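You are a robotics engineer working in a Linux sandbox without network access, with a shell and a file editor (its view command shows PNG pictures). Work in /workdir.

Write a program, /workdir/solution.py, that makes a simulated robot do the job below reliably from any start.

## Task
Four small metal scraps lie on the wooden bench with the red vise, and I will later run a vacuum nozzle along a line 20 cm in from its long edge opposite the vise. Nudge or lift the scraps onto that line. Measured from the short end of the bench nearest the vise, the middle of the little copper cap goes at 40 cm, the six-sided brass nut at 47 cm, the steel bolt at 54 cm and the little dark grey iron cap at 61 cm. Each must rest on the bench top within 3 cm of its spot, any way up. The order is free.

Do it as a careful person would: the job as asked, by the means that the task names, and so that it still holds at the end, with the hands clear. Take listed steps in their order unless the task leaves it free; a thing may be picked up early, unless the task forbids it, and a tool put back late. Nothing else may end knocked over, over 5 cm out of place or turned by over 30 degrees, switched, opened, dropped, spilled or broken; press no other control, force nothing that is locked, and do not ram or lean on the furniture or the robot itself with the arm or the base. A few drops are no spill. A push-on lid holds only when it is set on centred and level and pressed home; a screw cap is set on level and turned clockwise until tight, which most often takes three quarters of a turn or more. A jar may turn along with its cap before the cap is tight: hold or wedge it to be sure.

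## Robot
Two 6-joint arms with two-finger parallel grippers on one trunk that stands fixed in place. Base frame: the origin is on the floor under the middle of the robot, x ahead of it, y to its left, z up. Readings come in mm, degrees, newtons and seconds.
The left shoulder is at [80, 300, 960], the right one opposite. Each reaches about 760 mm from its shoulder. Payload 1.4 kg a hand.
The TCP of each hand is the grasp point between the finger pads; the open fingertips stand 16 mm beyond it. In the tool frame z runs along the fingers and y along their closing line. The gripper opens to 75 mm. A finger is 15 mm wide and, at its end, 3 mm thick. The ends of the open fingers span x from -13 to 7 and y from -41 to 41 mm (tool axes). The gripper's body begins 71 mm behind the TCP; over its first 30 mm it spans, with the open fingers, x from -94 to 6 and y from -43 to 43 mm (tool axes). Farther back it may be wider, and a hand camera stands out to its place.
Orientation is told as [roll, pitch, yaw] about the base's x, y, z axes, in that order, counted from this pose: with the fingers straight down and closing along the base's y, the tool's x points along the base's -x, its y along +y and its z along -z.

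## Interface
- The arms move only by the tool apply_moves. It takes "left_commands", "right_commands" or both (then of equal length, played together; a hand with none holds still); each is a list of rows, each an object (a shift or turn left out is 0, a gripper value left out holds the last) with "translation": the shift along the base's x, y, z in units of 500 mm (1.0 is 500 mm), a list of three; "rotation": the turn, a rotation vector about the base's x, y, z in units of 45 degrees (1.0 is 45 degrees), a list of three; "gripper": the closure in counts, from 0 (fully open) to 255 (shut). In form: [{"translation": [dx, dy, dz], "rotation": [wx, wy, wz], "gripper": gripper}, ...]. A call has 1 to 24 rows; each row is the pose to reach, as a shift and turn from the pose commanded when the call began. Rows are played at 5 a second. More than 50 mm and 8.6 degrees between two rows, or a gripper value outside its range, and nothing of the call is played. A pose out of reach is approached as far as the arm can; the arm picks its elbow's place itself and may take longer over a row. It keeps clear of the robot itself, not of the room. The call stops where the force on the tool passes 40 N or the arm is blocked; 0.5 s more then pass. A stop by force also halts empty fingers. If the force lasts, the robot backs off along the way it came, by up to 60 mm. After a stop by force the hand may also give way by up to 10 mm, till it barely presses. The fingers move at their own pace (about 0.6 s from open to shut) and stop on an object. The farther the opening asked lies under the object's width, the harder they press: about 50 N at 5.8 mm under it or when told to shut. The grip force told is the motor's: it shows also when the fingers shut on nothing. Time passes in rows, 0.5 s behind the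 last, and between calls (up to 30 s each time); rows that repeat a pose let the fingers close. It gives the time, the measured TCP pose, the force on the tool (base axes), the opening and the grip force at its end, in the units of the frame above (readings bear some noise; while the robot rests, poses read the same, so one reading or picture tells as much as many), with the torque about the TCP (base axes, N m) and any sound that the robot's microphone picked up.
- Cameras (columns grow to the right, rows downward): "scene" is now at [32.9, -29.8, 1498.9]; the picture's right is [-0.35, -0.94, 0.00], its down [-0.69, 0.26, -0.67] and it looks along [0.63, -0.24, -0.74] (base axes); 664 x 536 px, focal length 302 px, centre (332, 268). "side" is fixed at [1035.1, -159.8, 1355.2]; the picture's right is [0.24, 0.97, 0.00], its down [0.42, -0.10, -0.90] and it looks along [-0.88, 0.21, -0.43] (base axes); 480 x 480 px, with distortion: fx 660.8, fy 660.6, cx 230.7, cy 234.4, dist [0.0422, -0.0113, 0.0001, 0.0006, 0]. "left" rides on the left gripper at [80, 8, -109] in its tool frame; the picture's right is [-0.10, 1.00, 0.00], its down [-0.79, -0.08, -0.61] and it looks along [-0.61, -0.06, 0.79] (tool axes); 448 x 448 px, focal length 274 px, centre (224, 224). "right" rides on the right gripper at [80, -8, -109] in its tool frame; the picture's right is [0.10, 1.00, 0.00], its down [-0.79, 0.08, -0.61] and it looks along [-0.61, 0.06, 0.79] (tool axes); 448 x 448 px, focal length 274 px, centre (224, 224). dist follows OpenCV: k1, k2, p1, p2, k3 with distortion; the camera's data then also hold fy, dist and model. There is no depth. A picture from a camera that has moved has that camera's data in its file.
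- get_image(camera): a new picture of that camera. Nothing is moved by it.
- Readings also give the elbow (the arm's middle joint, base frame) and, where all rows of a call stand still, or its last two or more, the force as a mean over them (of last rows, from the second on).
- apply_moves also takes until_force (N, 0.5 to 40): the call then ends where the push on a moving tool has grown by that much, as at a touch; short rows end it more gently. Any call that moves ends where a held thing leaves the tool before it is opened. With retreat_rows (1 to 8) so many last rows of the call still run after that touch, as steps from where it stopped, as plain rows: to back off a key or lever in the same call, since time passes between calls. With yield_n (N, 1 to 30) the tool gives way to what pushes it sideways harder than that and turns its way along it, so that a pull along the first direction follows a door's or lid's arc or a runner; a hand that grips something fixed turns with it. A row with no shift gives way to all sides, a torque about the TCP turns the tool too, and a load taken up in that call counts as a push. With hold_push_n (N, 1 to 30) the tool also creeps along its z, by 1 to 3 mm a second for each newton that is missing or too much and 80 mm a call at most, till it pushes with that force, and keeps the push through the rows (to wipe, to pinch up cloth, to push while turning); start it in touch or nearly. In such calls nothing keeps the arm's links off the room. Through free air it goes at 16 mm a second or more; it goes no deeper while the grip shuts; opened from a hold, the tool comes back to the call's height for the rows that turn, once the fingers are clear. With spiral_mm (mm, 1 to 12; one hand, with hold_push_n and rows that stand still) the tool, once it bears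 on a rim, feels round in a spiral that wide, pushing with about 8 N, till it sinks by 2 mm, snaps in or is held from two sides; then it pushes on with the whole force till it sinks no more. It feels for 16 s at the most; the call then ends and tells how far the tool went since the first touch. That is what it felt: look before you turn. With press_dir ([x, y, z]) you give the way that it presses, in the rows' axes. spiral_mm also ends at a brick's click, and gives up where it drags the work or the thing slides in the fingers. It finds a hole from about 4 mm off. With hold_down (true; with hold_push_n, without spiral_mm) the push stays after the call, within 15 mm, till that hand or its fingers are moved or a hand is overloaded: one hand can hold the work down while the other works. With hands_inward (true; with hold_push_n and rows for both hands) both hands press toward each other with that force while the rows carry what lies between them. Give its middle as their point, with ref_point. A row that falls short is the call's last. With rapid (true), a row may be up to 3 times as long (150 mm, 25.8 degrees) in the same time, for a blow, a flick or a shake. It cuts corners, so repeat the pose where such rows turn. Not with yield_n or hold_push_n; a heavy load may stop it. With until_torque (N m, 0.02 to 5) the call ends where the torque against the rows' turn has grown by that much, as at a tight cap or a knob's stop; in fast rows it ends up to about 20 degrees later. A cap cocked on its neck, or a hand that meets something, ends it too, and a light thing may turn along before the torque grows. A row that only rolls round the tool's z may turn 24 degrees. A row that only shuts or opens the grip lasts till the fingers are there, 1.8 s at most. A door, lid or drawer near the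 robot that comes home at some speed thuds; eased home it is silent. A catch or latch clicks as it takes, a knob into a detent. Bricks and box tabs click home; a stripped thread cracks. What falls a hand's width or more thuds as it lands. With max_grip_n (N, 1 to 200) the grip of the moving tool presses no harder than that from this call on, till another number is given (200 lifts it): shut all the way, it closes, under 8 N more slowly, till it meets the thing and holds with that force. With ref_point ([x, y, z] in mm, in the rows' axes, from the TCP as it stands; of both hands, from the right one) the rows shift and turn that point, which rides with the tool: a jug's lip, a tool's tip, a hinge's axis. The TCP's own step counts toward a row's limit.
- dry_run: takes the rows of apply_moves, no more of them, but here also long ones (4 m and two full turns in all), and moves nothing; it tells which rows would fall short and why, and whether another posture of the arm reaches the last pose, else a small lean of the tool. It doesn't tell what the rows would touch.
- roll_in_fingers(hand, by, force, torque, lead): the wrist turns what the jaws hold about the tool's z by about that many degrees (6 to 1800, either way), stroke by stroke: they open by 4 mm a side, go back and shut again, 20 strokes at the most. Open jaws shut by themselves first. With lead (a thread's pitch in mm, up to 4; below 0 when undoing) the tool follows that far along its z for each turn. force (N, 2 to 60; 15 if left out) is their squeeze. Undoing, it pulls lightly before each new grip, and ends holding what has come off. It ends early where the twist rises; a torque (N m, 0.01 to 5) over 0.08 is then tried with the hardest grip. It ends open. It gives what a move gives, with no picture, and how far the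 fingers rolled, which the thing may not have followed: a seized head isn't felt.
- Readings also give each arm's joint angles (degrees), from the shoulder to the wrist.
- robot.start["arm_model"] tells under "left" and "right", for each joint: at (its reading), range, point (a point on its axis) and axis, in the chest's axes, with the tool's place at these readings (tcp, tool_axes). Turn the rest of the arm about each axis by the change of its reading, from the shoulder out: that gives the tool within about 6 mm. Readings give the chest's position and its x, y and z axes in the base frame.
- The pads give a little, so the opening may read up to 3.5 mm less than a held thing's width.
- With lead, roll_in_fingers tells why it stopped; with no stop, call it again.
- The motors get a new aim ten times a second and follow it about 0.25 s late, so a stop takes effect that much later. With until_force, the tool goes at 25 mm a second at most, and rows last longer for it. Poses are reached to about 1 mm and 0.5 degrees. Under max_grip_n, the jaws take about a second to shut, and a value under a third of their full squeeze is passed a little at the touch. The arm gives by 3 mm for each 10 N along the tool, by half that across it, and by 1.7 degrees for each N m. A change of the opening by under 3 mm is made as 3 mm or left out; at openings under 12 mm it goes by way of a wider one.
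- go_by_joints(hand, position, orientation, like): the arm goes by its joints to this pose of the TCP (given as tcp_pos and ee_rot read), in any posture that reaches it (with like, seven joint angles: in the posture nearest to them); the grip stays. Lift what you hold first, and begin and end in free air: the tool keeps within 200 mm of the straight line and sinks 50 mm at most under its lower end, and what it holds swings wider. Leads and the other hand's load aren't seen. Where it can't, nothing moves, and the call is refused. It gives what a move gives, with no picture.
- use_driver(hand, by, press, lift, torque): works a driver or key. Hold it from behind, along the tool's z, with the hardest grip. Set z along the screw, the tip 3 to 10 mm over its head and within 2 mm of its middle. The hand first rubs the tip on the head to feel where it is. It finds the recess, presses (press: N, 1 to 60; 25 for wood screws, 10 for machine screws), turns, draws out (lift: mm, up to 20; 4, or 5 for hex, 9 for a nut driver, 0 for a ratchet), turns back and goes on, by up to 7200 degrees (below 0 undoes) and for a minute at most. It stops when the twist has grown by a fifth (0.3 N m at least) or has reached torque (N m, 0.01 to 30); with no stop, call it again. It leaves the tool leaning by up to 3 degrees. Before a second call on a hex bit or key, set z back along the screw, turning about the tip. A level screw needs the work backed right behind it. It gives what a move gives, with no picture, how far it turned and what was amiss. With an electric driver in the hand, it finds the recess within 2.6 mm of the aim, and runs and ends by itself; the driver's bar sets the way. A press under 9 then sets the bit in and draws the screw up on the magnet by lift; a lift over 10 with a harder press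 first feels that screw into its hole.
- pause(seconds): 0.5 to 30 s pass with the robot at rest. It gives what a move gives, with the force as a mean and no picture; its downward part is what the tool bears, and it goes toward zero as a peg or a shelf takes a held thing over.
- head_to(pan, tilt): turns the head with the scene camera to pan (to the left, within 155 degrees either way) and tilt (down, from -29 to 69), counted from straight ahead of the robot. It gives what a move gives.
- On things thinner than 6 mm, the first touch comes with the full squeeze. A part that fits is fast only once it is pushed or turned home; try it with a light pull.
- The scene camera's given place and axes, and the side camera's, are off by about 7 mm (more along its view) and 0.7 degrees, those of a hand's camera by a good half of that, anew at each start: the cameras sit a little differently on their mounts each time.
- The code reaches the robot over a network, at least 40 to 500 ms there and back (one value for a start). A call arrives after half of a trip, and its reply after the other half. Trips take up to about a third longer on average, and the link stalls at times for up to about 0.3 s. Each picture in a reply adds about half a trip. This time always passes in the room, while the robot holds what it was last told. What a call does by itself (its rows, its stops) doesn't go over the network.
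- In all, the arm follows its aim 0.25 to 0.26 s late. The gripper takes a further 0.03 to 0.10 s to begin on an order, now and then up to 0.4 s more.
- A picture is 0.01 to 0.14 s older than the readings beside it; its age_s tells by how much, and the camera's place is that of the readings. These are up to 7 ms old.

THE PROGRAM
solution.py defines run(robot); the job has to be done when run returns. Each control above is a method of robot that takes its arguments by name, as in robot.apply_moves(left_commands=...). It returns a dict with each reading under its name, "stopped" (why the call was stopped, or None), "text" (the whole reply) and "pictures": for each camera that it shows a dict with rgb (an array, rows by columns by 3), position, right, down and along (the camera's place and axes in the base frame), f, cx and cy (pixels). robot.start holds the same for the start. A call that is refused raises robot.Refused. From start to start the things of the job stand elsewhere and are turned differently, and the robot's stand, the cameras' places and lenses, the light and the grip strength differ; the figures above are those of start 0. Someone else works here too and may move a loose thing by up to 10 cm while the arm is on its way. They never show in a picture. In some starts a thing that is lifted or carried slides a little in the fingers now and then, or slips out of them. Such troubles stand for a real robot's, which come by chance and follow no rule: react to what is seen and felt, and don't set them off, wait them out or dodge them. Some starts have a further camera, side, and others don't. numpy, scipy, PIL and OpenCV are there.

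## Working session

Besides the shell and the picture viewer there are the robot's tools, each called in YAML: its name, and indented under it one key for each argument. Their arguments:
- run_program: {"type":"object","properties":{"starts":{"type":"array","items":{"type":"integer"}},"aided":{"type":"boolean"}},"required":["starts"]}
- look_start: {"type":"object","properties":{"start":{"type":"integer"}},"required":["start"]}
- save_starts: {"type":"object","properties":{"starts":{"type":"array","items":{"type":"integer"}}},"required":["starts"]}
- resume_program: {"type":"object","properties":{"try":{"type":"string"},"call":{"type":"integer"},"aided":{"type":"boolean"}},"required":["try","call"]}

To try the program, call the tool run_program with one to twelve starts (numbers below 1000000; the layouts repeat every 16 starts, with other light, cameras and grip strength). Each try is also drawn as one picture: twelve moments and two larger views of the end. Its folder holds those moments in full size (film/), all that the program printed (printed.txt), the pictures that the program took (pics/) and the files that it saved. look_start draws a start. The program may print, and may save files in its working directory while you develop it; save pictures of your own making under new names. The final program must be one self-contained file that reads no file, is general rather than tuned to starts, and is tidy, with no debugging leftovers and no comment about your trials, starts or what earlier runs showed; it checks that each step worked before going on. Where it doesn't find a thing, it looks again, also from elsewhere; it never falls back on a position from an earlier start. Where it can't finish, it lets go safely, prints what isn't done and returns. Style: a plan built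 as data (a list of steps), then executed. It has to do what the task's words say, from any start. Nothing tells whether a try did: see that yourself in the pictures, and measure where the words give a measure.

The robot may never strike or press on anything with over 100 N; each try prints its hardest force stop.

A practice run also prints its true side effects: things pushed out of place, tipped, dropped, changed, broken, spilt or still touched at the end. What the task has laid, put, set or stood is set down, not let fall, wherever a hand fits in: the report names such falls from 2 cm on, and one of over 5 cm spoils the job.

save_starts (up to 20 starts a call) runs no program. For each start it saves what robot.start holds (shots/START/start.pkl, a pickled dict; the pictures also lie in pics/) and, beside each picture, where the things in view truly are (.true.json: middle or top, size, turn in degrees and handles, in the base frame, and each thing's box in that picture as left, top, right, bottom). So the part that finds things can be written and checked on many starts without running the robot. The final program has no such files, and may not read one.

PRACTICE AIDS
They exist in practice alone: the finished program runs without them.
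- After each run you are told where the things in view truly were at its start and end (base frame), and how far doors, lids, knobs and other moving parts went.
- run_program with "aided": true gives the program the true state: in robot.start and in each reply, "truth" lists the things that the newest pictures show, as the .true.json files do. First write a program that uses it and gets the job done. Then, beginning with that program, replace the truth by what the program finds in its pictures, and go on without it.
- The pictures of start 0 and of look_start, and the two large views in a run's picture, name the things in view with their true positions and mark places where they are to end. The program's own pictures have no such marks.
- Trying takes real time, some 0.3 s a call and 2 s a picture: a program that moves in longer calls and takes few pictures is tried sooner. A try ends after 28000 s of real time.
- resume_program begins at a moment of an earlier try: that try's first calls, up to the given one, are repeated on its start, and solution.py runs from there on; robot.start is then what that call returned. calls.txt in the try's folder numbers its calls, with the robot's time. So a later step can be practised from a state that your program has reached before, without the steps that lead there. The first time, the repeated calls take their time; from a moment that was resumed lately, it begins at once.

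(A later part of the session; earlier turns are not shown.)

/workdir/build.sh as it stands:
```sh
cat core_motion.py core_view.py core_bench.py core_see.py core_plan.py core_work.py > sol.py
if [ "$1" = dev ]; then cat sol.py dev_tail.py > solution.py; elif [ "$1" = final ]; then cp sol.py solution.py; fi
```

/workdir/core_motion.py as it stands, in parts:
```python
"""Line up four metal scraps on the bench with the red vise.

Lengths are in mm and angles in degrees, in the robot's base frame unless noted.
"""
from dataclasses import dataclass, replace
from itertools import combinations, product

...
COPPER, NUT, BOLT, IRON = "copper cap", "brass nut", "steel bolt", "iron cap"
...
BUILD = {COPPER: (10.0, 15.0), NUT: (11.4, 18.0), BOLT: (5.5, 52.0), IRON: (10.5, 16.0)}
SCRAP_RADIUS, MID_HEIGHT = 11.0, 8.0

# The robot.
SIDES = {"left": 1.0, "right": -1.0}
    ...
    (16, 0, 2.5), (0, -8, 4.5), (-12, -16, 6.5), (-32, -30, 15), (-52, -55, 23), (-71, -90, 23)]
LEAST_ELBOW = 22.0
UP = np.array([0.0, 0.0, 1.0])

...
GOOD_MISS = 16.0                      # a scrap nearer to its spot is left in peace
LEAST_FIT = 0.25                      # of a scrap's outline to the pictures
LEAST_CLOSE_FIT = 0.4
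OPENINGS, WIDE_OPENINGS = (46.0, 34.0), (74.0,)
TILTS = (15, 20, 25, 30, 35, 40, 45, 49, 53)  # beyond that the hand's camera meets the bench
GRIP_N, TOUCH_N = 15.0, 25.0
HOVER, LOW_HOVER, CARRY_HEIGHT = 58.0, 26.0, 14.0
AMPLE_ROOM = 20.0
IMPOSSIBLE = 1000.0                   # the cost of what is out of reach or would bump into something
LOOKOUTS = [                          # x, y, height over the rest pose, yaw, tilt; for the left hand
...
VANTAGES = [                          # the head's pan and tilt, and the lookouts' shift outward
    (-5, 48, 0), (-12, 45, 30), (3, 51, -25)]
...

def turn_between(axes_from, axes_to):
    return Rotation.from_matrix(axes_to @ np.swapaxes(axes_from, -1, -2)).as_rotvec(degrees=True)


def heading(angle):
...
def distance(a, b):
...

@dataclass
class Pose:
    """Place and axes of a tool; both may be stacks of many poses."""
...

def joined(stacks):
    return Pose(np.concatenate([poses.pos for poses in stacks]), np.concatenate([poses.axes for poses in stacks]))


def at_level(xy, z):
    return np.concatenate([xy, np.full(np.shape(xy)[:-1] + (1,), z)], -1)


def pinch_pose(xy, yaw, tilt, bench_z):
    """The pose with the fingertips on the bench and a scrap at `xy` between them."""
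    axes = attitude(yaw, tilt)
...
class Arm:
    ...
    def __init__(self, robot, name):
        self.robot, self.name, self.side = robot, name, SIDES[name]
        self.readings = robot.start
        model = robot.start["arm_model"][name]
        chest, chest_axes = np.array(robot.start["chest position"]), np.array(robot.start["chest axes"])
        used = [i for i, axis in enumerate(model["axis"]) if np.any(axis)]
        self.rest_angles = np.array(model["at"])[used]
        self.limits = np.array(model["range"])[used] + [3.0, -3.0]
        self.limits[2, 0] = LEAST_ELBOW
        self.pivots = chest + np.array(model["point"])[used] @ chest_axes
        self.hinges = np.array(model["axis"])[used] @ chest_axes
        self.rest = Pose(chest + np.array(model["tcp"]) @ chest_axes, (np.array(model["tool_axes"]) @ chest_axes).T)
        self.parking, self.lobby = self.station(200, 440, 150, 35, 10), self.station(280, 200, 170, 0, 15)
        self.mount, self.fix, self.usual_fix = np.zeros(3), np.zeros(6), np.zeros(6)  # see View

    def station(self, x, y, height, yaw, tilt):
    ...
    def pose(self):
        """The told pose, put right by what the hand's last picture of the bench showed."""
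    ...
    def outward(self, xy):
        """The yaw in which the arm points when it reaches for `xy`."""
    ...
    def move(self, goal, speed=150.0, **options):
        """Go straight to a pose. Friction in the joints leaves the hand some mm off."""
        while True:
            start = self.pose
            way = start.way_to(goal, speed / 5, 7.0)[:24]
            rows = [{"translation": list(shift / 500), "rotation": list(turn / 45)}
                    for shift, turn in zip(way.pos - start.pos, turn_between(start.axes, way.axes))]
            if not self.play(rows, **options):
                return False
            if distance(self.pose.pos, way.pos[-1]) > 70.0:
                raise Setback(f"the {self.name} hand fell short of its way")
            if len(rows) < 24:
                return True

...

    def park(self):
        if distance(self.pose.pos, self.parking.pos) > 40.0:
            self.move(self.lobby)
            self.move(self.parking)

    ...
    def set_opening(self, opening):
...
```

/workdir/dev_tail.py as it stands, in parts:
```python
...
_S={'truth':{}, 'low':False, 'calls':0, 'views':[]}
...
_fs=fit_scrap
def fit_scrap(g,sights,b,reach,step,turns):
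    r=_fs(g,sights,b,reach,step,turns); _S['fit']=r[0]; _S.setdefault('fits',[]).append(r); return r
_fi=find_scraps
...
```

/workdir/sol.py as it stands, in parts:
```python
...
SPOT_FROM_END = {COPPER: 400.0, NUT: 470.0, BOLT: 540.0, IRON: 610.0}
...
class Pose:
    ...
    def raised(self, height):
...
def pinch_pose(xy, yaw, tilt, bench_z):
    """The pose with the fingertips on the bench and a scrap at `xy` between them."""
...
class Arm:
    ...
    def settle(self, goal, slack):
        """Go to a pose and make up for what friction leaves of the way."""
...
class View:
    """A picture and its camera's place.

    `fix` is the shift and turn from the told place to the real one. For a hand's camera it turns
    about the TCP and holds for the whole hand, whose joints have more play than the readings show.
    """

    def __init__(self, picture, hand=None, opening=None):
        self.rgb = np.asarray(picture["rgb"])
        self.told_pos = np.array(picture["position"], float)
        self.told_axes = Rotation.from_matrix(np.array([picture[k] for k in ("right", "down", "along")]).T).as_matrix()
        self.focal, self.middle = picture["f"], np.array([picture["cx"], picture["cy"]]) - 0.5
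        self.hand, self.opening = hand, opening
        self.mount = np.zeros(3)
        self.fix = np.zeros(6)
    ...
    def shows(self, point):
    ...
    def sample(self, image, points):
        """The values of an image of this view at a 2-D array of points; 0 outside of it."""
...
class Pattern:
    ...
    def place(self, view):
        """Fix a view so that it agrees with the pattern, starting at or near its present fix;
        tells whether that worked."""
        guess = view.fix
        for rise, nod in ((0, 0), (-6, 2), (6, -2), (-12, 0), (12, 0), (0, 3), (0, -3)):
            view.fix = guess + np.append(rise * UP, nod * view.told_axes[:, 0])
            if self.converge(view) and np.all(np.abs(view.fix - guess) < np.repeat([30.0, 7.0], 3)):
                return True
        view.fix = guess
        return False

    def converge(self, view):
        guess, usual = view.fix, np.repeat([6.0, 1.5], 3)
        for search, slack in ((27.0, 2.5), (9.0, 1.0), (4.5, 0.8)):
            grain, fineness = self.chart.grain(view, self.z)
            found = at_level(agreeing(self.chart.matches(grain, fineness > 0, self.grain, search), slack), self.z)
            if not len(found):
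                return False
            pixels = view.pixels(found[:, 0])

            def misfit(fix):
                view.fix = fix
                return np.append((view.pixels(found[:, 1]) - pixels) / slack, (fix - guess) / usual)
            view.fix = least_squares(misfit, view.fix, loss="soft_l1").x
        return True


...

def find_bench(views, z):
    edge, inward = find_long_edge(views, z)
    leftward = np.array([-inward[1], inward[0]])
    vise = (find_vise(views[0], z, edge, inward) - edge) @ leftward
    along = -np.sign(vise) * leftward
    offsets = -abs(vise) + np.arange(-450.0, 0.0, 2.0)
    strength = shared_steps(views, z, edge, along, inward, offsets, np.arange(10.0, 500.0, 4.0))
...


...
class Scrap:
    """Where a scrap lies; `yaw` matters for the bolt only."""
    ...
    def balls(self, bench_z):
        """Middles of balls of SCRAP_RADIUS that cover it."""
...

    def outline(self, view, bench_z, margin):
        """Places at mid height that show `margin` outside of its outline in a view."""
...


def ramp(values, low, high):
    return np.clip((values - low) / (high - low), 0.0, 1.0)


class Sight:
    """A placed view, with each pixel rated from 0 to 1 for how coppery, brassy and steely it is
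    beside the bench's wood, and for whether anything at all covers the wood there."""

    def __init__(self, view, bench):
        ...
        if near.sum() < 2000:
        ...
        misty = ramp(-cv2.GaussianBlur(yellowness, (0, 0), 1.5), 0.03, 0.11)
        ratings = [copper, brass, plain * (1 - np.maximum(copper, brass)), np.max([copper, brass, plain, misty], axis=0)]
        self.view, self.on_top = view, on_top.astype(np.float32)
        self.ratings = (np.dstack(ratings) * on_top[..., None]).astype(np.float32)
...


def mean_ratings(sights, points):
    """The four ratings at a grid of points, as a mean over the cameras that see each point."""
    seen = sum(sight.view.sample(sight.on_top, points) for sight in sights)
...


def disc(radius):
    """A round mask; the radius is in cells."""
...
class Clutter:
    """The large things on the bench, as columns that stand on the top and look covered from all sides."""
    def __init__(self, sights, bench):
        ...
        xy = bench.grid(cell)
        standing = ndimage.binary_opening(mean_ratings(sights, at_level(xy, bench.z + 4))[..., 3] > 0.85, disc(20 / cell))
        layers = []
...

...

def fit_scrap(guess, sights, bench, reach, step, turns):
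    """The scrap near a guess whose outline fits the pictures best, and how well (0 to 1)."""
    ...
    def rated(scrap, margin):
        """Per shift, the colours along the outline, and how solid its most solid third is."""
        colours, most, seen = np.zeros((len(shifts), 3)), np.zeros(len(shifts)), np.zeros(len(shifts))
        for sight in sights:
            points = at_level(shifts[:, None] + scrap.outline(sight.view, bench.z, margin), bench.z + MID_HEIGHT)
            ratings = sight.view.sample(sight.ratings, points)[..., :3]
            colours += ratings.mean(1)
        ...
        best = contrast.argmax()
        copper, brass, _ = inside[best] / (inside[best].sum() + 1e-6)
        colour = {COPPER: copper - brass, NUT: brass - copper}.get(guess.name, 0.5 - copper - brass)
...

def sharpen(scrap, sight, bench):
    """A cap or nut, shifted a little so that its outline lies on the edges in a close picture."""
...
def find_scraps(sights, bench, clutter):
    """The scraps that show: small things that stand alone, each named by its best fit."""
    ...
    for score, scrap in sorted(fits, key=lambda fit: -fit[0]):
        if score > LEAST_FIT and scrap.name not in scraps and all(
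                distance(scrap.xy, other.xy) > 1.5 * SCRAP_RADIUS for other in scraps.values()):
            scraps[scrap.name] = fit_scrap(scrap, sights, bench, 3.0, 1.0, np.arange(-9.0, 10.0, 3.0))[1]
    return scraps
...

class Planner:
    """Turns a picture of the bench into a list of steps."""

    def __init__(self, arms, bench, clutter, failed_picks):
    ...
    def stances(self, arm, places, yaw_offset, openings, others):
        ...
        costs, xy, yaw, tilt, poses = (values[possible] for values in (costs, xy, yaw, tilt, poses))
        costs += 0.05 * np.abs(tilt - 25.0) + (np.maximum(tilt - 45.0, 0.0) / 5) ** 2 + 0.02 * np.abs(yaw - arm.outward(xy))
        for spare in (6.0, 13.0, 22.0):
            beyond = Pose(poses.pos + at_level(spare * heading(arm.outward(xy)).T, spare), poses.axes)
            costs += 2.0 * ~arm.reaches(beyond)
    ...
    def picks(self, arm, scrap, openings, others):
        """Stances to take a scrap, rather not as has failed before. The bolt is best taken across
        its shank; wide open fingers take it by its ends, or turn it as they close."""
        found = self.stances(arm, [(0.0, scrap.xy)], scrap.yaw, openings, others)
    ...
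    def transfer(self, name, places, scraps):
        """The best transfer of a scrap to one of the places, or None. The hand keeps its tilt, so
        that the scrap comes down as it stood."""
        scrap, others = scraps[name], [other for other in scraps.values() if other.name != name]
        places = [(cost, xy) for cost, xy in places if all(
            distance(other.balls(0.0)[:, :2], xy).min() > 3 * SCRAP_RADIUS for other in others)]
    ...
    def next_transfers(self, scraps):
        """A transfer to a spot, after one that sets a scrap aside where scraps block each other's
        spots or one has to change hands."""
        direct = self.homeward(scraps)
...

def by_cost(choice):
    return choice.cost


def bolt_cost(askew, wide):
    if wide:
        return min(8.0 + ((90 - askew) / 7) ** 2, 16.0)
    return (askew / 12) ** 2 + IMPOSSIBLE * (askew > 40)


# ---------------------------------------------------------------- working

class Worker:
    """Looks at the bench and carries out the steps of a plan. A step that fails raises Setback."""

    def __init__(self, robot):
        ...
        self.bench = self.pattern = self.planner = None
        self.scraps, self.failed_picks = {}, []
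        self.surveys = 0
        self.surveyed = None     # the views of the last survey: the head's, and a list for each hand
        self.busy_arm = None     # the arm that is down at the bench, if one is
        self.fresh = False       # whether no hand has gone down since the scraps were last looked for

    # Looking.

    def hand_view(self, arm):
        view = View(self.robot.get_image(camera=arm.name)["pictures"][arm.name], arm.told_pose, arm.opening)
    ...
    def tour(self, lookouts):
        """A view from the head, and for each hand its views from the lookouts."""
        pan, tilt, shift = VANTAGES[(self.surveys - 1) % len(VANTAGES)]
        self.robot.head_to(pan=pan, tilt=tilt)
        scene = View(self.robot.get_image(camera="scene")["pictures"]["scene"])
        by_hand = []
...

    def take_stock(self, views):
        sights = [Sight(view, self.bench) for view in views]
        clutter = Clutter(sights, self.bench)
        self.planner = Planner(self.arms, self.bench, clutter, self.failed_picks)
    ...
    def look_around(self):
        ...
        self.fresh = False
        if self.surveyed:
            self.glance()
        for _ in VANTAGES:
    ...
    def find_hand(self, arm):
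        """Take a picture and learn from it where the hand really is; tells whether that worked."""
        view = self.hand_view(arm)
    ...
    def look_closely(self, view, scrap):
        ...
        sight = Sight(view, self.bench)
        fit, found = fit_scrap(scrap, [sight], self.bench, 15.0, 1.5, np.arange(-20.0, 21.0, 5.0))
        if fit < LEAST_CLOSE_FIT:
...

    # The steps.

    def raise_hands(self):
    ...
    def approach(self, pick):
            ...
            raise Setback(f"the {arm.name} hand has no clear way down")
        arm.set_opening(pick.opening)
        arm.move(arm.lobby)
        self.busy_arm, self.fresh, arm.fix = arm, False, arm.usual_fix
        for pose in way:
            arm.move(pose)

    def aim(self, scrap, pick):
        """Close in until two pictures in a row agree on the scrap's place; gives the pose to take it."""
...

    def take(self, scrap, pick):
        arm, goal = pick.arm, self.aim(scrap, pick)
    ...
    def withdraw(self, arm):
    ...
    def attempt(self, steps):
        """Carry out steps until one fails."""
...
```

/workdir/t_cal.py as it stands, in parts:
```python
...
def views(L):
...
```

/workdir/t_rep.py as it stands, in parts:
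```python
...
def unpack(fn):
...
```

View /workdir/z.png

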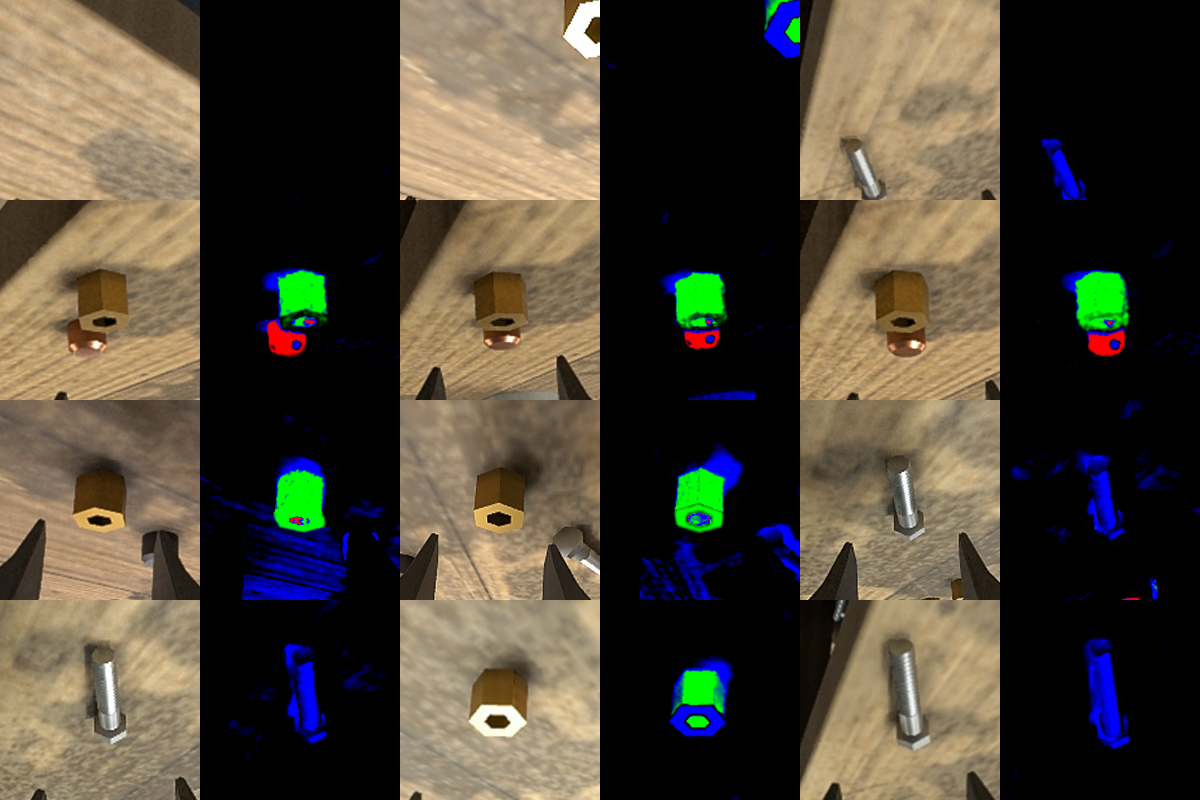

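```bash
cd /workdir && python - <<'E'
s=open('core_see.py').read()
s=s.replace('''    """A placed view, with each pixel rated from 0 to 1 for how coppery, brassy and steely it is
    beside the bench's wood, and for whether anything at all covers the wood there."""
''','''    """A placed view, with five ratings from 0 to 1 for each pixel: how coppery, brassy, grey and
    glaring it is beside the bench's wood, and whether anything at all covers the wood there."""
''')
s=s.replace('''        ratings = [copper, brass, plain * (1 - np.maximum(copper, brass)), np.max([copper, brass, plain, misty], axis=0)]
''','''        covered = np.max([copper, brass, plain, misty], axis=0)
        plain *= 1 - np.maximum(copper, brass)
        glare = plain * ramp(light, 0.1, 0.25)
        ratings = [copper, brass, plain - glare, glare, covered]
''')
s=s.replace('"""The four ratings at','"""The ratings at')
s=s.replace('[..., 3]','[..., COVERED]').replace('[..., :3]','[..., TINTS]')
s=s.replace("np.zeros((len(shifts), 3))","np.zeros((len(shifts), 4))")
s=s.replace('''def ramp(''','''TINTS, COVERED = slice(0, 4), 4


def ramp(''')
s=s.replace("copper, brass, _ = inside[best] / (inside[best].sum() + 1e-6)","copper, brass, grey, glare = inside[best] / (inside[best].sum() + 1e-6); STAT.append((copper,brass,grey,glare))")
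open('see_try.py','w').write(s+'\nSTAT=[]\n')
E
cat > t_stat2.py <<'E'
from t_rep import *
import sol
exec(open('see_try.py').read(),sol.__dict__)
from multiprocessing import Pool
def one(fn):
    V,b,scr,_=unpack(fn); S=[sol.Sight(v,b) for v in V]; out=[]
    for s in scr:
        f,r=sol.fit_scrap(s,S,b,3.0,1.5,[0.]); out.append((s.name,'close' in fn,f,*sol.STAT[-1],fn))
    return out
with Pool(4) as p: R=sum(p.map(one,sorted(glob.glob('runs/012_*/[sc]*.pkl'))),[])
for n in SPOT_FROM_END:
  for c in (False,True):
    A=np.array([r[2:7] for r in R if r[0]==n and r[1]==c and r[2]>0.1]); print(n,c,len(A),'min',A.min(0),'med',np.median(A,0),'max',A.max(0))
E
nproc; time python t_stat2.py
```

```text
2
copper cap False 64 min [0.52 0.5  0.   0.05 0.01] med [0.65 0.74 0.   0.16 0.07] max [0.86 0.89 0.   0.32 0.3 ]
copper cap True 24 min [0.75 0.56 0.   0.   0.  ] med [0.94 0.98 0.   0.01 0.  ] max [1.   1.   0.   0.17 0.28]
brass nut False 64 min [0.41 0.   0.25 0.16 0.08] med [0.71 0.   0.4  0.42 0.14] max [0.85 0.   0.57 0.62 0.37]
brass nut True 25 min [0.34 0.   0.29 0.05 0.  ] med [0.84 0.   0.68 0.31 0.  ] max [0.97 0.04 0.95 0.47 0.43]
steel bolt False 64 min [0.39 0.   0.   0.57 0.05] med [0.54 0.   0.   0.74 0.26] max [0.64 0.01 0.02 0.95 0.43]
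steel bolt True 28 min [0.65 0.   0.   0.5  0.28] med [0.78 0.   0.   0.55 0.45] max [0.87 0.   0.02 0.72 0.5 ]
iron cap False 64 min [0.59 0.   0.   0.97 0.  ] med [0.72 0.   0.   0.99 0.  ] max [0.87 0.01 0.03 1.   0.02]
iron cap True 24 min [0.8  0.   0.   0.95 0.  ] med [0.98 0.   0.   1.   0.  ] max [1.   0.01 0.02 1.   0.05]
real	0m12.896s
user	0m23.123s
sys	0m1.983s
```

```bash
cd /workdir && python - <<'E'
s=open('see_try.py').read().replace('\nSTAT=[]\n','')
a=s.index('def fit_scrap'); b=s.index('def sharpen')
s=s[:a]+'''def likeness(name, tints):
    """How well a mix of tints suits a scrap, from 0 to 1. Glare tells little, but dull iron has none."""
    tints = tints * [1.0, 1.0, 1.0, 0.3]
    copper, brass, _, glare = tints / (tints.sum() + 1e-6)
    lead = {COPPER: copper - brass, NUT: brass - copper, BOLT: 0.5 - copper - brass, IRON: 0.6 - copper - brass - glare}
    return ramp(lead[name], 0.0, 0.35)


def fit_scrap(guess, sights, bench, reach, step, turns, alone=True):
    """How well (0 to 1) a scrap's outline fits the pictures at best near a guess, and the scrap there.

    Unless `alone` is false, a thing that touches a part of the outline spoils the fit.
    """
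    shifts = step * (np.argwhere(disc(reach / step)) - int(reach / step))
    sights = [sight for sight in sights if sight.view.shows(np.append(guess.xy, bench.z))]

    def rated(scrap, margin):
        """Per shift, the tints along the outline, and how solid its most solid third is."""
        tints, most, seen = np.zeros((len(shifts), 4)), np.zeros(len(shifts)), np.zeros(len(shifts))
        for sight in sights:
            points = at_level(shifts[:, None] + scrap.outline(sight.view, bench.z, margin), bench.z + MID_HEIGHT)
            ratings = sight.view.sample(sight.ratings, points)[..., TINTS]
            tints += ratings.mean(1)
            most += np.sort(ratings.sum(2), axis=1)[:, -points.shape[1] // 3:].mean(1)
            seen += sight.view.sample(sight.on_top, points).mean(1)
        return tints / np.maximum(seen, 0.7)[:, None], most / np.maximum(seen, 0.7)

    fits = []
    for turn in turns if guess.name == BOLT else [0.0]:
        scrap = Scrap(guess.name, guess.xy, guess.yaw + turn)
        (inside, _), (outside, touching) = rated(scrap, -1.5), rated(scrap, 4.0)
        contrast = inside.sum(1) - (touching if alone else outside.sum(1))
        best = contrast.argmax()
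        fits.append((contrast[best] * likeness(scrap.name, inside[best]), replace(scrap, xy=guess.xy + shifts[best])))
    return max(fits, key=lambda fit: fit[0])


'''+s[b:]
s=s.replace('TINTS, COVERED = slice(0, 4), 4\n\n\n','')
open('core_see.py','w').write(s)
m=open('core_motion.py').read()
m=m.replace('SCRAP_RADIUS, MID_HEIGHT = 11.0, 8.0\n','SCRAP_RADIUS, MID_HEIGHT = 11.0, 8.0\nTINTS, COVERED = slice(0, 4), 4       # among the ratings of a pixel, see Sight\n')
open('core_motion.py','w').write(m)
w=open('core_work.py').read()
w=w.replace("np.arange(-20.0, 21.0, 5.0))","np.arange(-20.0, 21.0, 5.0), alone=False)")
open('core_work.py','w').write(w)
d=open('dev_tail.py').read()
d=d.replace("def fit_scrap(g,sights,b,reach,step,turns):\n    r=_fs(g,sights,b,reach,step,turns)","def fit_scrap(*a,**k):\n    r=_fs(*a,**k)")
open('dev_tail.py','w').write(d)
E
sh build.sh dev
cat > t_close.py <<'E'
from t_rep import *
R=[]
for fn in sorted(glob.glob('runs/01[2-9]_*/close*.pkl')):
    (v,),b,(s,),_=unpack(fn); S=Sight(v,b)
    f0,r0=fit_scrap(s,[S],b,15.0,1.5,np.arange(-20.0,21.0,5.0))
    f,r=fit_scrap(s,[S],b,15.0,1.5,np.arange(-20.0,21.0,5.0),alone=False)
    if s.name!=BOLT: r0,r=sharpen(r0,S,b),sharpen(r,S,b)
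    # false fits: same view, guess shifted
    ff=max(fit_scrap(Scrap(s.name,s.xy+45*heading(a),s.yaw),[S],b,15.0,1.5,np.arange(-20.0,21.0,10.0),alone=False)[0] for a in range(0,360,90)) if f>0.2 else 0
    R.append((f,fn,s,r,v,S,b,f0,r0,ff))
R.sort(key=lambda r:r[0]); ims=[]
for f,fn,s,r,v,S,b,f0,r0,ff in R[:12]:
    print('%.2f %.2f'%(f,f0),fn,s.name,r.xy-s.xy,r0.xy-s.xy)
print('diffs',[(x[1][9:],x[2].name,x[3].xy-x[8].xy,x[3].yaw-x[8].yaw) for x in R if distance(x[3].xy,x[8].xy)>2 and x[0]>0.2])
print('false',sorted([(round(x[9],2),x[2].name,x[1]) for x in R])[-10:])
E
time python t_close.py
cat > t_stock.py <<'E'
from t_rep import *
import sol
from multiprocessing import Pool
_fs=sol.fit_scrap; F=[]
def fs(*a,**k): r=_fs(*a,**k); F.append(r); return r
sol.fit_scrap=fs
def one(fn):
    V,b,scr,_=unpack(fn); S=[Sight(v,b) for v in V]; F.clear(); R=find_scraps(S,b,Clutter(S,b)); old={s.name:s for s in scr}
    o={}
    for n in SPOT_FROM_END:
        o[n]=(max([0]+[f for f,s in F if s.name==n and n in R and distance(s.xy,R[n].xy)<8]),max([0]+[f for f,s in F if s.name==n and (n not in R or distance(s.xy,R[n].xy)>35)]),distance(R[n].xy,old[n].xy) if n in R and n in old else 999)
    return fn,o
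with Pool(2) as p: R=p.map(one,sorted(glob.glob(sys.argv[1]+'/stock*.pkl')))
for n in SPOT_FROM_END:
    A=np.array([o[n] for _,o in R]); print(n,'fit',np.sort(A[:,0])[:5],'other',np.sort(A[:,1])[-5:],'shift',np.sort(A[:,2])[-3:], 'least lead',np.sort(A[:,0]-A[:,1])[:3],R[np.argmin(A[:,0]-A[:,1])][0])
E
time python t_stock.py 'runs/012_*'
```

```text
0.00 0.00 runs/012_start18/close002.pkl copper cap [-15.    4.5] [-15.    4.5]
0.00 0.00 runs/012_start28/close005.pkl brass nut [-15.5   5.5] [-15.5   5.5]
0.01 0.00 runs/012_start22/close011.pkl steel bolt [-10.5 -10.5] [13.5  4.5]
0.53 0.34 runs/012_start21/close005.pkl brass nut [1. 0.] [1. 0.]
0.73 0.54 runs/012_start21/close011.pkl brass nut [ 0.5 -1. ] [ 0.5 -1. ]
0.74 0.71 runs/012_start28/close014.pkl steel bolt [0. 0.] [0. 0.]
0.74 0.73 runs/012_start29/close011.pkl steel bolt [ 4.5 -4.5] [ 4.5 -4.5]
0.75 0.75 runs/012_start25/close002.pkl copper cap [-0.5 -1. ] [-0.5 -1. ]
0.75 0.55 runs/012_start21/close010.pkl brass nut [ 1. -1.] [0.5 0. ]
0.75 0.75 runs/012_start28/close003.pkl copper cap [-0.5 -0.5] [-0.5 -0.5]
0.76 0.72 runs/012_start28/close013.pkl steel bolt [0. 3.] [0. 3.]
0.78 0.75 runs/012_start30/close012.pkl steel bolt [-3.  6.] [-1.5  3. ]
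diffs [('start30/close012.pkl', 'steel bolt', array([-1.5,  3. ]), np.float64(0.0)), ('start20/close011.pkl', 'steel bolt', array([-1.5,  1.5]), np.float64(0.0)), ('start20/close013.pkl', 'steel bolt', array([-1.5,  3. ]), np.float64(-5.0)), ('start25/close011.pkl', 'steel bolt', array([ 1.5, -3. ]), np.float64(0.0)), ('start30/close011.pkl', 'steel bolt', array([-3. ,  4.5]), np.float64(0.0)), ('start23/close013.pkl', 'steel bolt', array([ 1.5, -3. ]), np.float64(0.0)), ('start24/close008.pkl', 'steel bolt', array([-1.5,  1.5]), np.float64(0.0))]
false [(np.float64(0.19), 'steel bolt', 'runs/012_start18/close011.pkl'), (np.float64(0.19), 'steel bolt', 'runs/012_start25/close012.pkl'), (np.float64(0.2), 'brass nut', 'runs/012_start28/close011.pkl'), (np.float64(0.2), 'steel bolt', 'runs/012_start21/close007.pkl'), (np.float64(0.2), 'steel bolt', 'runs/012_start22/close013.pkl'), (np.float64(0.2), 'steel bolt', 'runs/012_start28/close014.pkl'), (np.float64(0.21), 'brass nut', 'runs/012_start17/close006.pkl'), (np.float64(0.21), 'iron cap', 'runs/012_start18/close014.pkl'), (np.float64(0.21), 'steel bolt', 'runs/012_start16/close007.pkl'), (np.float64(0.22), 'steel bolt', 'runs/012_start24/close008.pkl')]
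copper cap fit [0.52 0.53 0.53 0.54 0.54] other [0.06 0.06 0.07 0.07 0.09] shift [0. 0. 0.] least lead [0.51 0.52 0.53] runs/012_start20/stock007.pkl
brass nut fit [0.54 0.55 0.55 0.56 0.57] other [0.02 0.02 0.03 0.03 0.03] shift [0. 0. 0.] least lead [0.54 0.55 0.55] runs/012_start20/stock010.pkl
steel bolt fit [0.39 0.4  0.41 0.43 0.44] other [0.18 0.18 0.18 0.19 0.2 ] shift [0. 0. 0.] least lead [0.22 0.25 0.26] runs/012_start20/stock014.pkl
iron cap fit [0.59 0.59 0.59 0.6  0.62] other [0.23 0.24 0.26 0.29 0.32] shift [0. 0. 0.] least lead [0.26 0.34 0.42] runs/012_start20/stock010.pkl
real	0m9.229s
user	0m8.826s
sys	0m0.583s

real	1m6.020s
user	2m7.172s
sys	0m0.619s
```

```bash
cd /workdir && cat > t_log.py <<'E'
import glob,sys,re,numpy as np
H=[];L=[]
for fn in sorted(sum([glob.glob('runs/%s_*/log.txt'%a) for a in sys.argv[1:]],[])):
    step=None
    for l in open(fn):
        if l.startswith('STEP'): step=l.split()[1]
        m=re.search(r'tip h (\S+)',l)
        if m and step=='carry': H.append((float(m[1]),fn[5:-8]))
        m=re.search(r'lowered (\S+)',l)
        if m: L.append((float(m[1]),step,fn[5:-8]))
        if 'False' in l or 'REACH' in l or l.startswith(('Setback','Not')): print(fn[5:-8],step,l.strip()[:150])
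H.sort(); L.sort(); print(len(H),H[:3],H[-6:],np.percentile([h for h,_ in H],[10,50,90])); print(L[:2],L[-5:])
E
python t_log.py 010 012; grep -B12 -A6 "lowered 7.6" runs/012_*/log.txt | cut -c22-200
```

```text
010_start10 carry l cmd [37.5 -4.2 -7. ] tip [654.   21.2  16.4] F [-3.4  1.3 -0.5] w 20.2 14.8  OUT OF REACH
010_start10 carry fix [-4.2 -1.6  5.1 -1.5 -3.  -2.2] False 0 tip h 16.4
010_start10 withdraw Setback in the step 'withdraw': the left hand fell short of its way.
010_start42 take Setback in the step 'take': the iron cap is no longer where it was.
010_start42 carry fix [-4.   0.6  6.4 -1.1 -3.6 -1.3] False 0 tip h 25.3
010_start42 carry fix [-4.   0.6  6.4 -1.1 -3.6 -1.3] False 0 tip h 14.7
012_start18 take Setback in the step 'take': the copper cap is no longer where it was.
012_start21 take Setback in the step 'take': the brass nut is no longer where it was.
012_start22 take Setback in the step 'take': the steel bolt is no longer where it was.
012_start28 take Setback in the step 'take': the brass nut is no longer where it was.
186 [(1.6, '010_start127'), (1.9, '010_start10'), (2.0, '010_start42')] [(23.1, '012_start22'), (23.5, '012_start24'), (24.2, '010_start127'), (25.3, '010_start42'), (34.2, '010_start10'), (34.5, '010_start42')] [12.55 15.4  20.9 ]
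[(-0.3, 'set_down', '010_start127'), (0.0, 'set_down', '010_start31')] [(2.2, 'take', '012_start29'), (2.2, 'take', '012_start29'), (5.6, 'set_down', '010_start42'), (7.6, 'set_down', '012_start23'), (8.2, 'set_down', '010_start10')]
txt-    close iron cap [593.3 136.8] 0 moved [0.  0.5] fit 0.98
txt-      l cmd [  6.2  -2.4 -30.2] tip [595.6 135.8   1. ] F [-13.2   4.8  -0.7] w 44.9 0.1  
txt-    lowered 1.0 xy err [ 0.8 -0.6]
txt-    opening 0.0 20.7 12.6 [-2.8  1.6  1.5]
txt-STEP carry  t=133
txt-    fix [-1.2  7.8  1.8  0.4 -1.4 -2.1] True 133 tip h 2.0
txt-    fix [-0.3  7.   1.3  0.2 -1.7 -2.2] True 150 tip h 12.9
txt-STEP set_down [('left', array([551.4,  65.4]), -30, 35.0, 46.0, 0.6)] t=137
txt-      l cmd [ -0.9   0.5 -12.9] tip [554.6  63.1   9.7] F [ 9.6 -5.1  2.7] w 20.7 12.4  
txt-      l cmd [-1.5  1.3 -9.6] tip [553.8  63.2   8.5] F [-8.6  4.7  0. ] w 20.7 11.6  
txt-      l cmd [-0.7  1.2 -8.4] tip [554.1  63.2   8.5] F [-1.4  0.4  2.1] w 20.7 11.6  
txt-      l cmd [-1.   1.2 -8.4] tip [554.8  63.5   7.6] F [-5.   2.6  4.2] w 20.7 11.9  
txt:    lowered 7.6 xy err [ 1.8 -1. ]
txt-    opening 46.0 45.6 0.2 [-3.4  1.8  3.4]
txt-STEP withdraw  t=143
txt-STEP check  t=152
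txt-  fits {'copper': (0.66, 0.06), 'brass ': (0.74, 0), 'steel ': (0.59, 0), 'iron c': (0.7, 0)}
txt-  stock 5 z 899.1 [ 356.8 -546.3] {'brass ': (array([523.5,   4.2]), 84), 'iron c': (array([551.5,  64.4]), 1), 'copper': (array([ 552.8, -145.6]), 1), 'steel ': (array([427.4
txt-STEP approach [('right', array([523.5,   4.2]), 30, 35.0, 46.0, 0.6)] t=175
```

```bash
cd /workdir && python - <<'E'
def sub(fn,*pairs):
    s=open(fn).read()
    for a,b in pairs:
        assert s.count(a)==1,(fn,a,s.count(a))
        s=s.replace(a,b)
    open(fn,'w').write(s)

sub('core_motion.py',
('''"""Line up four metal scraps on the bench with the red vise.

Lengths''','''"""Line up four metal scraps on the bench with the red vise.

The head and hand cameras survey the bench. The planner turns what they show into a list of steps,
and the worker carries these out and checks each. After a setback it looks again and plans anew.

Lengths'''),
('''LEAST_FIT = 0.25                      # of a scrap's outline to the pictures
LEAST_CLOSE_FIT = 0.4
OPENINGS, WIDE_OPENINGS = (46.0, 34.0), (74.0,)
TILTS = (15, 20, 25, 30, 35, 40, 45, 49, 53)  # beyond that the hand's camera meets the bench
GRIP_N, TOUCH_N = 15.0, 25.0
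HOVER, LOW_HOVER, CARRY_HEIGHT = 58.0, 26.0, 14.0
AMPLE_ROOM = 20.0
''','''LEAST_FIT, LEAST_CLOSE_FIT = 0.25, 0.35          # of a scrap's outline to the pictures
OPENINGS, WIDE_OPENINGS = (46.0, 34.0), (74.0,)  # of the fingers as they come down
TILTS = (15, 20, 25, 30, 35, 40, 45, 49, 53)     # beyond that the hand's camera meets the bench
HOVER, LOW_HOVER, CARRY_HEIGHT = 58.0, 26.0, 14.0
GRIP_N, TOUCH_N = 15.0, 25.0
AMPLE_ROOM = 20.0                     # between a hand and the things around it
'''),
('''LEAST_ELBOW = 22.0
''','''LEAST_ELBOW = 22.0                    # the arm is never stretched straighter
'''),
('''def turn_between(axes_from, axes_to):
''','''def turn_between(axes_from, axes_to):
    """The rotation vector that takes one set of axes to another."""
'''),
('''def joined(stacks):
    return Pose(np.concatenate([poses.pos for poses in stacks]), np.concatenate([poses.axes for poses in stacks]))


def at_level(xy, z):
    return np.concatenate([xy, np.full(np.shape(xy)[:-1] + (1,), z)], -1)
''','''def joined(stacks):
    return Pose(np.concatenate([poses.pos for poses in stacks]), np.concatenate([poses.axes for poses in stacks]))
'''),
('''@dataclass
class Pose:''','''def at_level(xy, z):
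    return np.concatenate([xy, np.full(np.shape(xy)[:-1] + (1,), z)], -1)


@dataclass
class Pose:'''),
('''        self.mount, self.fix, self.usual_fix = np.zeros(3), np.zeros(6), np.zeros(6)  # see View
''','''        self.mount = np.zeros(3)       # of its camera, see View
        self.fix = np.zeros(6)         # of its last picture, see View
        self.usual_fix = np.zeros(6)   # the mean fix in the last survey
'''),
('''    def park(self):
''','''    def park(self):
        """Go out of the cameras' way, by the lobby high over the bench's edge."""
'''),
('''        """Go straight to a pose. Friction in the joints leaves the hand some mm off."""''',
 '''        """Go straight to a pose, and tell whether no touch stopped that. Friction leaves the hand some mm off."""'''),
)

sub('core_view.py',
('''    `fix` is the shift and turn from the told place to the real one. For a hand's camera it turns
    about the TCP and holds for the whole hand, whose joints have more play than the readings show.
''','''    `fix` is the shift and turn from the told place to the real one. For a hand's camera it turns
    about the TCP and holds for the whole hand, whose joints have more play than the readings show;
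    `mount` is how far such a camera sits off its told place on the hand.
'''),
('''        """Fix a view so that it agrees with the pattern, starting at or near its present fix;
        tells whether that worked."""''','''        """Fix a view so that it agrees with the pattern, from near its present fix; tells whether that worked."""'''),
('''    def converge(self, view):
''','''    def converge(self, view):
        """Match a view with the pattern ever more finely; tells whether enough patches agreed."""
'''),
)

sub('core_bench.py',
('''def find_bench(views, z):
''','''def find_bench(views, z):
    """The bench, by its long edge opposite the vise and the short end beyond the vise."""
'''))

sub('core_see.py',
('''    def outline(self, view''','''    def apart(self, other):
        """How far the nearest balls of two scraps are from each other, middle to middle."""
        return distance(self.balls(0.0)[:, None], other.balls(0.0)).min()

    def outline(self, view'''),
('''def ramp(values, low, high):
''','''def ramp(values, low, high):
    """0 up to `low`, 1 from `high` on."""
'''),
('''        standing = ndimage.binary_opening(mean_ratings(sights, at_level(xy, bench.z + 4))[..., COVERED] > 0.85, disc(20 / cell))
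''','''        standing = mean_ratings(sights, at_level(xy, bench.z + 4))[..., COVERED] > 0.85
        standing = ndimage.binary_opening(standing, disc(20 / cell))
'''),
('''        if score > LEAST_FIT and scrap.name not in scraps and all(
                distance(scrap.xy, other.xy) > 1.5 * SCRAP_RADIUS for other in scraps.values()):
''','''        separate = all(scrap.apart(other) > 1.3 * SCRAP_RADIUS for other in scraps.values())
        if score > LEAST_FIT and separate and scrap.name not in scraps:
'''),
)

s=open('core_plan.py').read(); s=s[:s.index('\n\ndef by_cost')]; open('core_plan.py','w').write(s)
sub('core_plan.py',
('''class Planner:
    """Turns a picture of the bench into a list of steps."""
''','''def by_cost(choice):
    return choice.cost


def bolt_cost(askew, wide):
    """The bolt is best taken across its shank; wide open fingers take it by its ends, or turn it as they close."""
    if wide:
        return min(8.0 + ((90 - askew) / 7) ** 2, 16.0)
    return (askew / 12) ** 2 + IMPOSSIBLE * (askew > 40)


class Planner:
    """Turns what lies on the bench into a list of steps."""
'''),
('''        costs += 0.05 * np.abs(tilt - 25.0) + (np.maximum(tilt - 45.0, 0.0) / 5) ** 2 + 0.02 * np.abs(yaw - arm.outward(xy))
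''','''        costs += 0.05 * np.abs(tilt - 25.0) + (np.maximum(tilt - 45.0, 0.0) / 5) ** 2
        costs += 0.02 * np.abs(yaw - arm.outward(xy))
'''),
('''        """Stances to take a scrap, rather not as has failed before. The bolt is best taken across
        its shank; wide open fingers take it by its ends, or turn it as they close."""''',
'''        """Stances to take a scrap; those like one that has failed cost more."""'''),
('''        """The best transfer of a scrap to one of the places, or None. The hand keeps its tilt, so
        that the scrap comes down as it stood."""''','''        """The best transfer of a scrap to one of the places, or None.

        The hand keeps its tilt, so that the scrap comes down as it stood.
        """'''),
('''        """A transfer to a spot, after one that sets a scrap aside where scraps block each other's
        spots or one has to change hands."""''','''        """A transfer to a spot; first one aside where a scrap blocks another or has to change hands."""'''),
)

sub('core_work.py',
('''        self.scraps, self.failed_picks = {}, []
''','''        self.scraps = {}
        self.failed_picks = []   # a pick stays listed unless it ends with the scrap in the fingers
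'''),
('''        self.fresh = False       # whether no hand has gone down since the scraps were last looked for
''','''        self.fresh = False       # whether the hands have stayed parked since the scraps were looked for
'''),
('''        pan, tilt, shift = VANTAGES[(self.surveys - 1) % len(VANTAGES)]
''','''        pan, tilt, shift = VANTAGES[(self.surveys - 1) % len(VANTAGES)]
        self.fresh = False
'''),
('''        self.fresh = False
        if self.surveyed:
''','''        if self.surveyed:
'''),
('''    def take_stock(self, views):
''','''    def take_stock(self, views):
        """Find the scraps, and the things to keep clear of, in placed views."""
'''),
('''        """Take a picture and learn from it where the hand really is; tells whether that worked."""''',
 '''        """Learn from a picture where the hand really is; gives the view and whether that worked."""'''),
('''        arm.set_opening(pick.opening)
        arm.move(arm.lobby)
        self.busy_arm, self.fresh, arm.fix = arm, False, arm.usual_fix
''','''        self.fresh = False
        arm.set_opening(pick.opening)
        arm.move(arm.lobby)
        self.busy_arm, arm.fix = arm, arm.usual_fix
'''),
)
# aim() belongs with the looking
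s=open('core_work.py').read()
a=s.index('    def aim('); b=s.index('    def take(self'); aim=s[a:b]; s=s[:a]+s[b:]
s=s.replace('    # The steps.\n',aim+'    # The steps.\n'); open('core_work.py','w').write(s)
E
sh build.sh dev; awk 'length>120{print FILENAME": "FNR": "length}' core_*.py; python - <<'E'
import ast,re
src=open('/workdir/sol.py').read(); t=ast.parse(src)
names=[n.name for n in ast.walk(t) if isinstance(n,(ast.FunctionDef,ast.ClassDef))]+[n.id for s in t.body if isinstance(s,ast.Assign) for n in ast.walk(s) if isinstance(n,ast.Name) and isinstance(n.ctx,ast.Store)]+[a.asname or a.name for s in t.body if isinstance(s,(ast.Import,ast.ImportFrom)) for a in s.names]+[n.attr for n in ast.walk(t) if isinstance(n,ast.Attribute) and isinstance(n.ctx,ast.Store)]
print([n for n in set(names) if len(re.findall(r'\b'+n+r'\b',src))<2])
from scipy.spatial import cKDTree; import numpy as np
print(cKDTree(np.zeros((0,3))).query(np.ones((2,2,3)),distance_upper_bound=5)[0])
E
python t_stock.py 'runs/012_start2[01]'
```

```text
['__getitem__']
[[inf inf]
 [inf inf]]
copper cap fit [0.52 0.53 0.54 0.6  0.67] other [0.   0.   0.   0.   0.01] shift [0. 0. 0.] least lead [0.51 0.52 0.54] runs/012_start20/stock007.pkl
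brass nut fit [0.54 0.55 0.61 0.63 0.65] other [0.   0.   0.01 0.01 0.01] shift [0. 0. 0.] least lead [0.54 0.55 0.61] runs/012_start20/stock010.pkl
steel bolt fit [0.4  0.51 0.51 0.52 0.54] other [0.17 0.18 0.18 0.18 0.19] shift [0. 0. 0.] least lead [0.22 0.34 0.35] runs/012_start20/stock014.pkl
iron cap fit [0.59 0.59 0.59 0.6  0.71] other [0.16 0.18 0.21 0.26 0.32] shift [0. 0. 0.] least lead [0.26 0.34 0.46] runs/012_start20/stock010.pkl
```

```bash
cd /workdir && cat > dev_mess.py <<'E'

# ======== development only: make a mess first, then do the job
_run2=_run
def _run(robot):
    rng=np.random.default_rng(int(abs(robot.start['left_tcp_pos'][0]*977+robot.start['right_tcp_pos'][1]*131))%99991)
    w=Worker(robot); _S['w']=w
    w.attempt([("raise_hands",),("look_around",)])
    b=w.bench; names=list(SPOT_FROM_END); rng.shuffle(names)
    centre=b.corner+rng.uniform(130,200)*b.inward+rng.uniform(440,570)*b.along
    for n in names[:3]:
        if n not in w.scraps: continue
        xy=centre+rng.uniform(-28,28,2)
        t=w.planner.transfer(n,[(0.0,xy)],{n:w.scraps[n]})
        if not t: continue
        arm=t.pick.arm
        try:
            w.approach(t.pick); w.take(t.before,t.pick)
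            arm.settle(arm.pose.raised(45),8)
            arm.settle(pinch_pose(xy,t.place.yaw+rng.uniform(-20,20),t.pick.tilt+(25 if t.pick.tilt<30 else -20)*rng.integers(0,2),b.z).raised(24),4)
            arm.set_opening(50.0); w.withdraw(arm)
        except Setback as e: print('mess',e)
        w.attempt([("let_go",),("look_around",)])
    r=robot.get_image(camera='scene'); print('Setback-mess done',[(t['name'][:6],t['centre']) for t in r.get('truth',[]) if t['name'] in _N])
    robot.start.update({k:v for k,v in robot.pause(seconds=0.5).items() if k.startswith(('left_','right_'))})
    Worker.raise_hands=lambda self: None
    _run2(robot)
E
cat sol.py dev_tail.py dev_mess.py > solution.py
```

```text
(no output)
```

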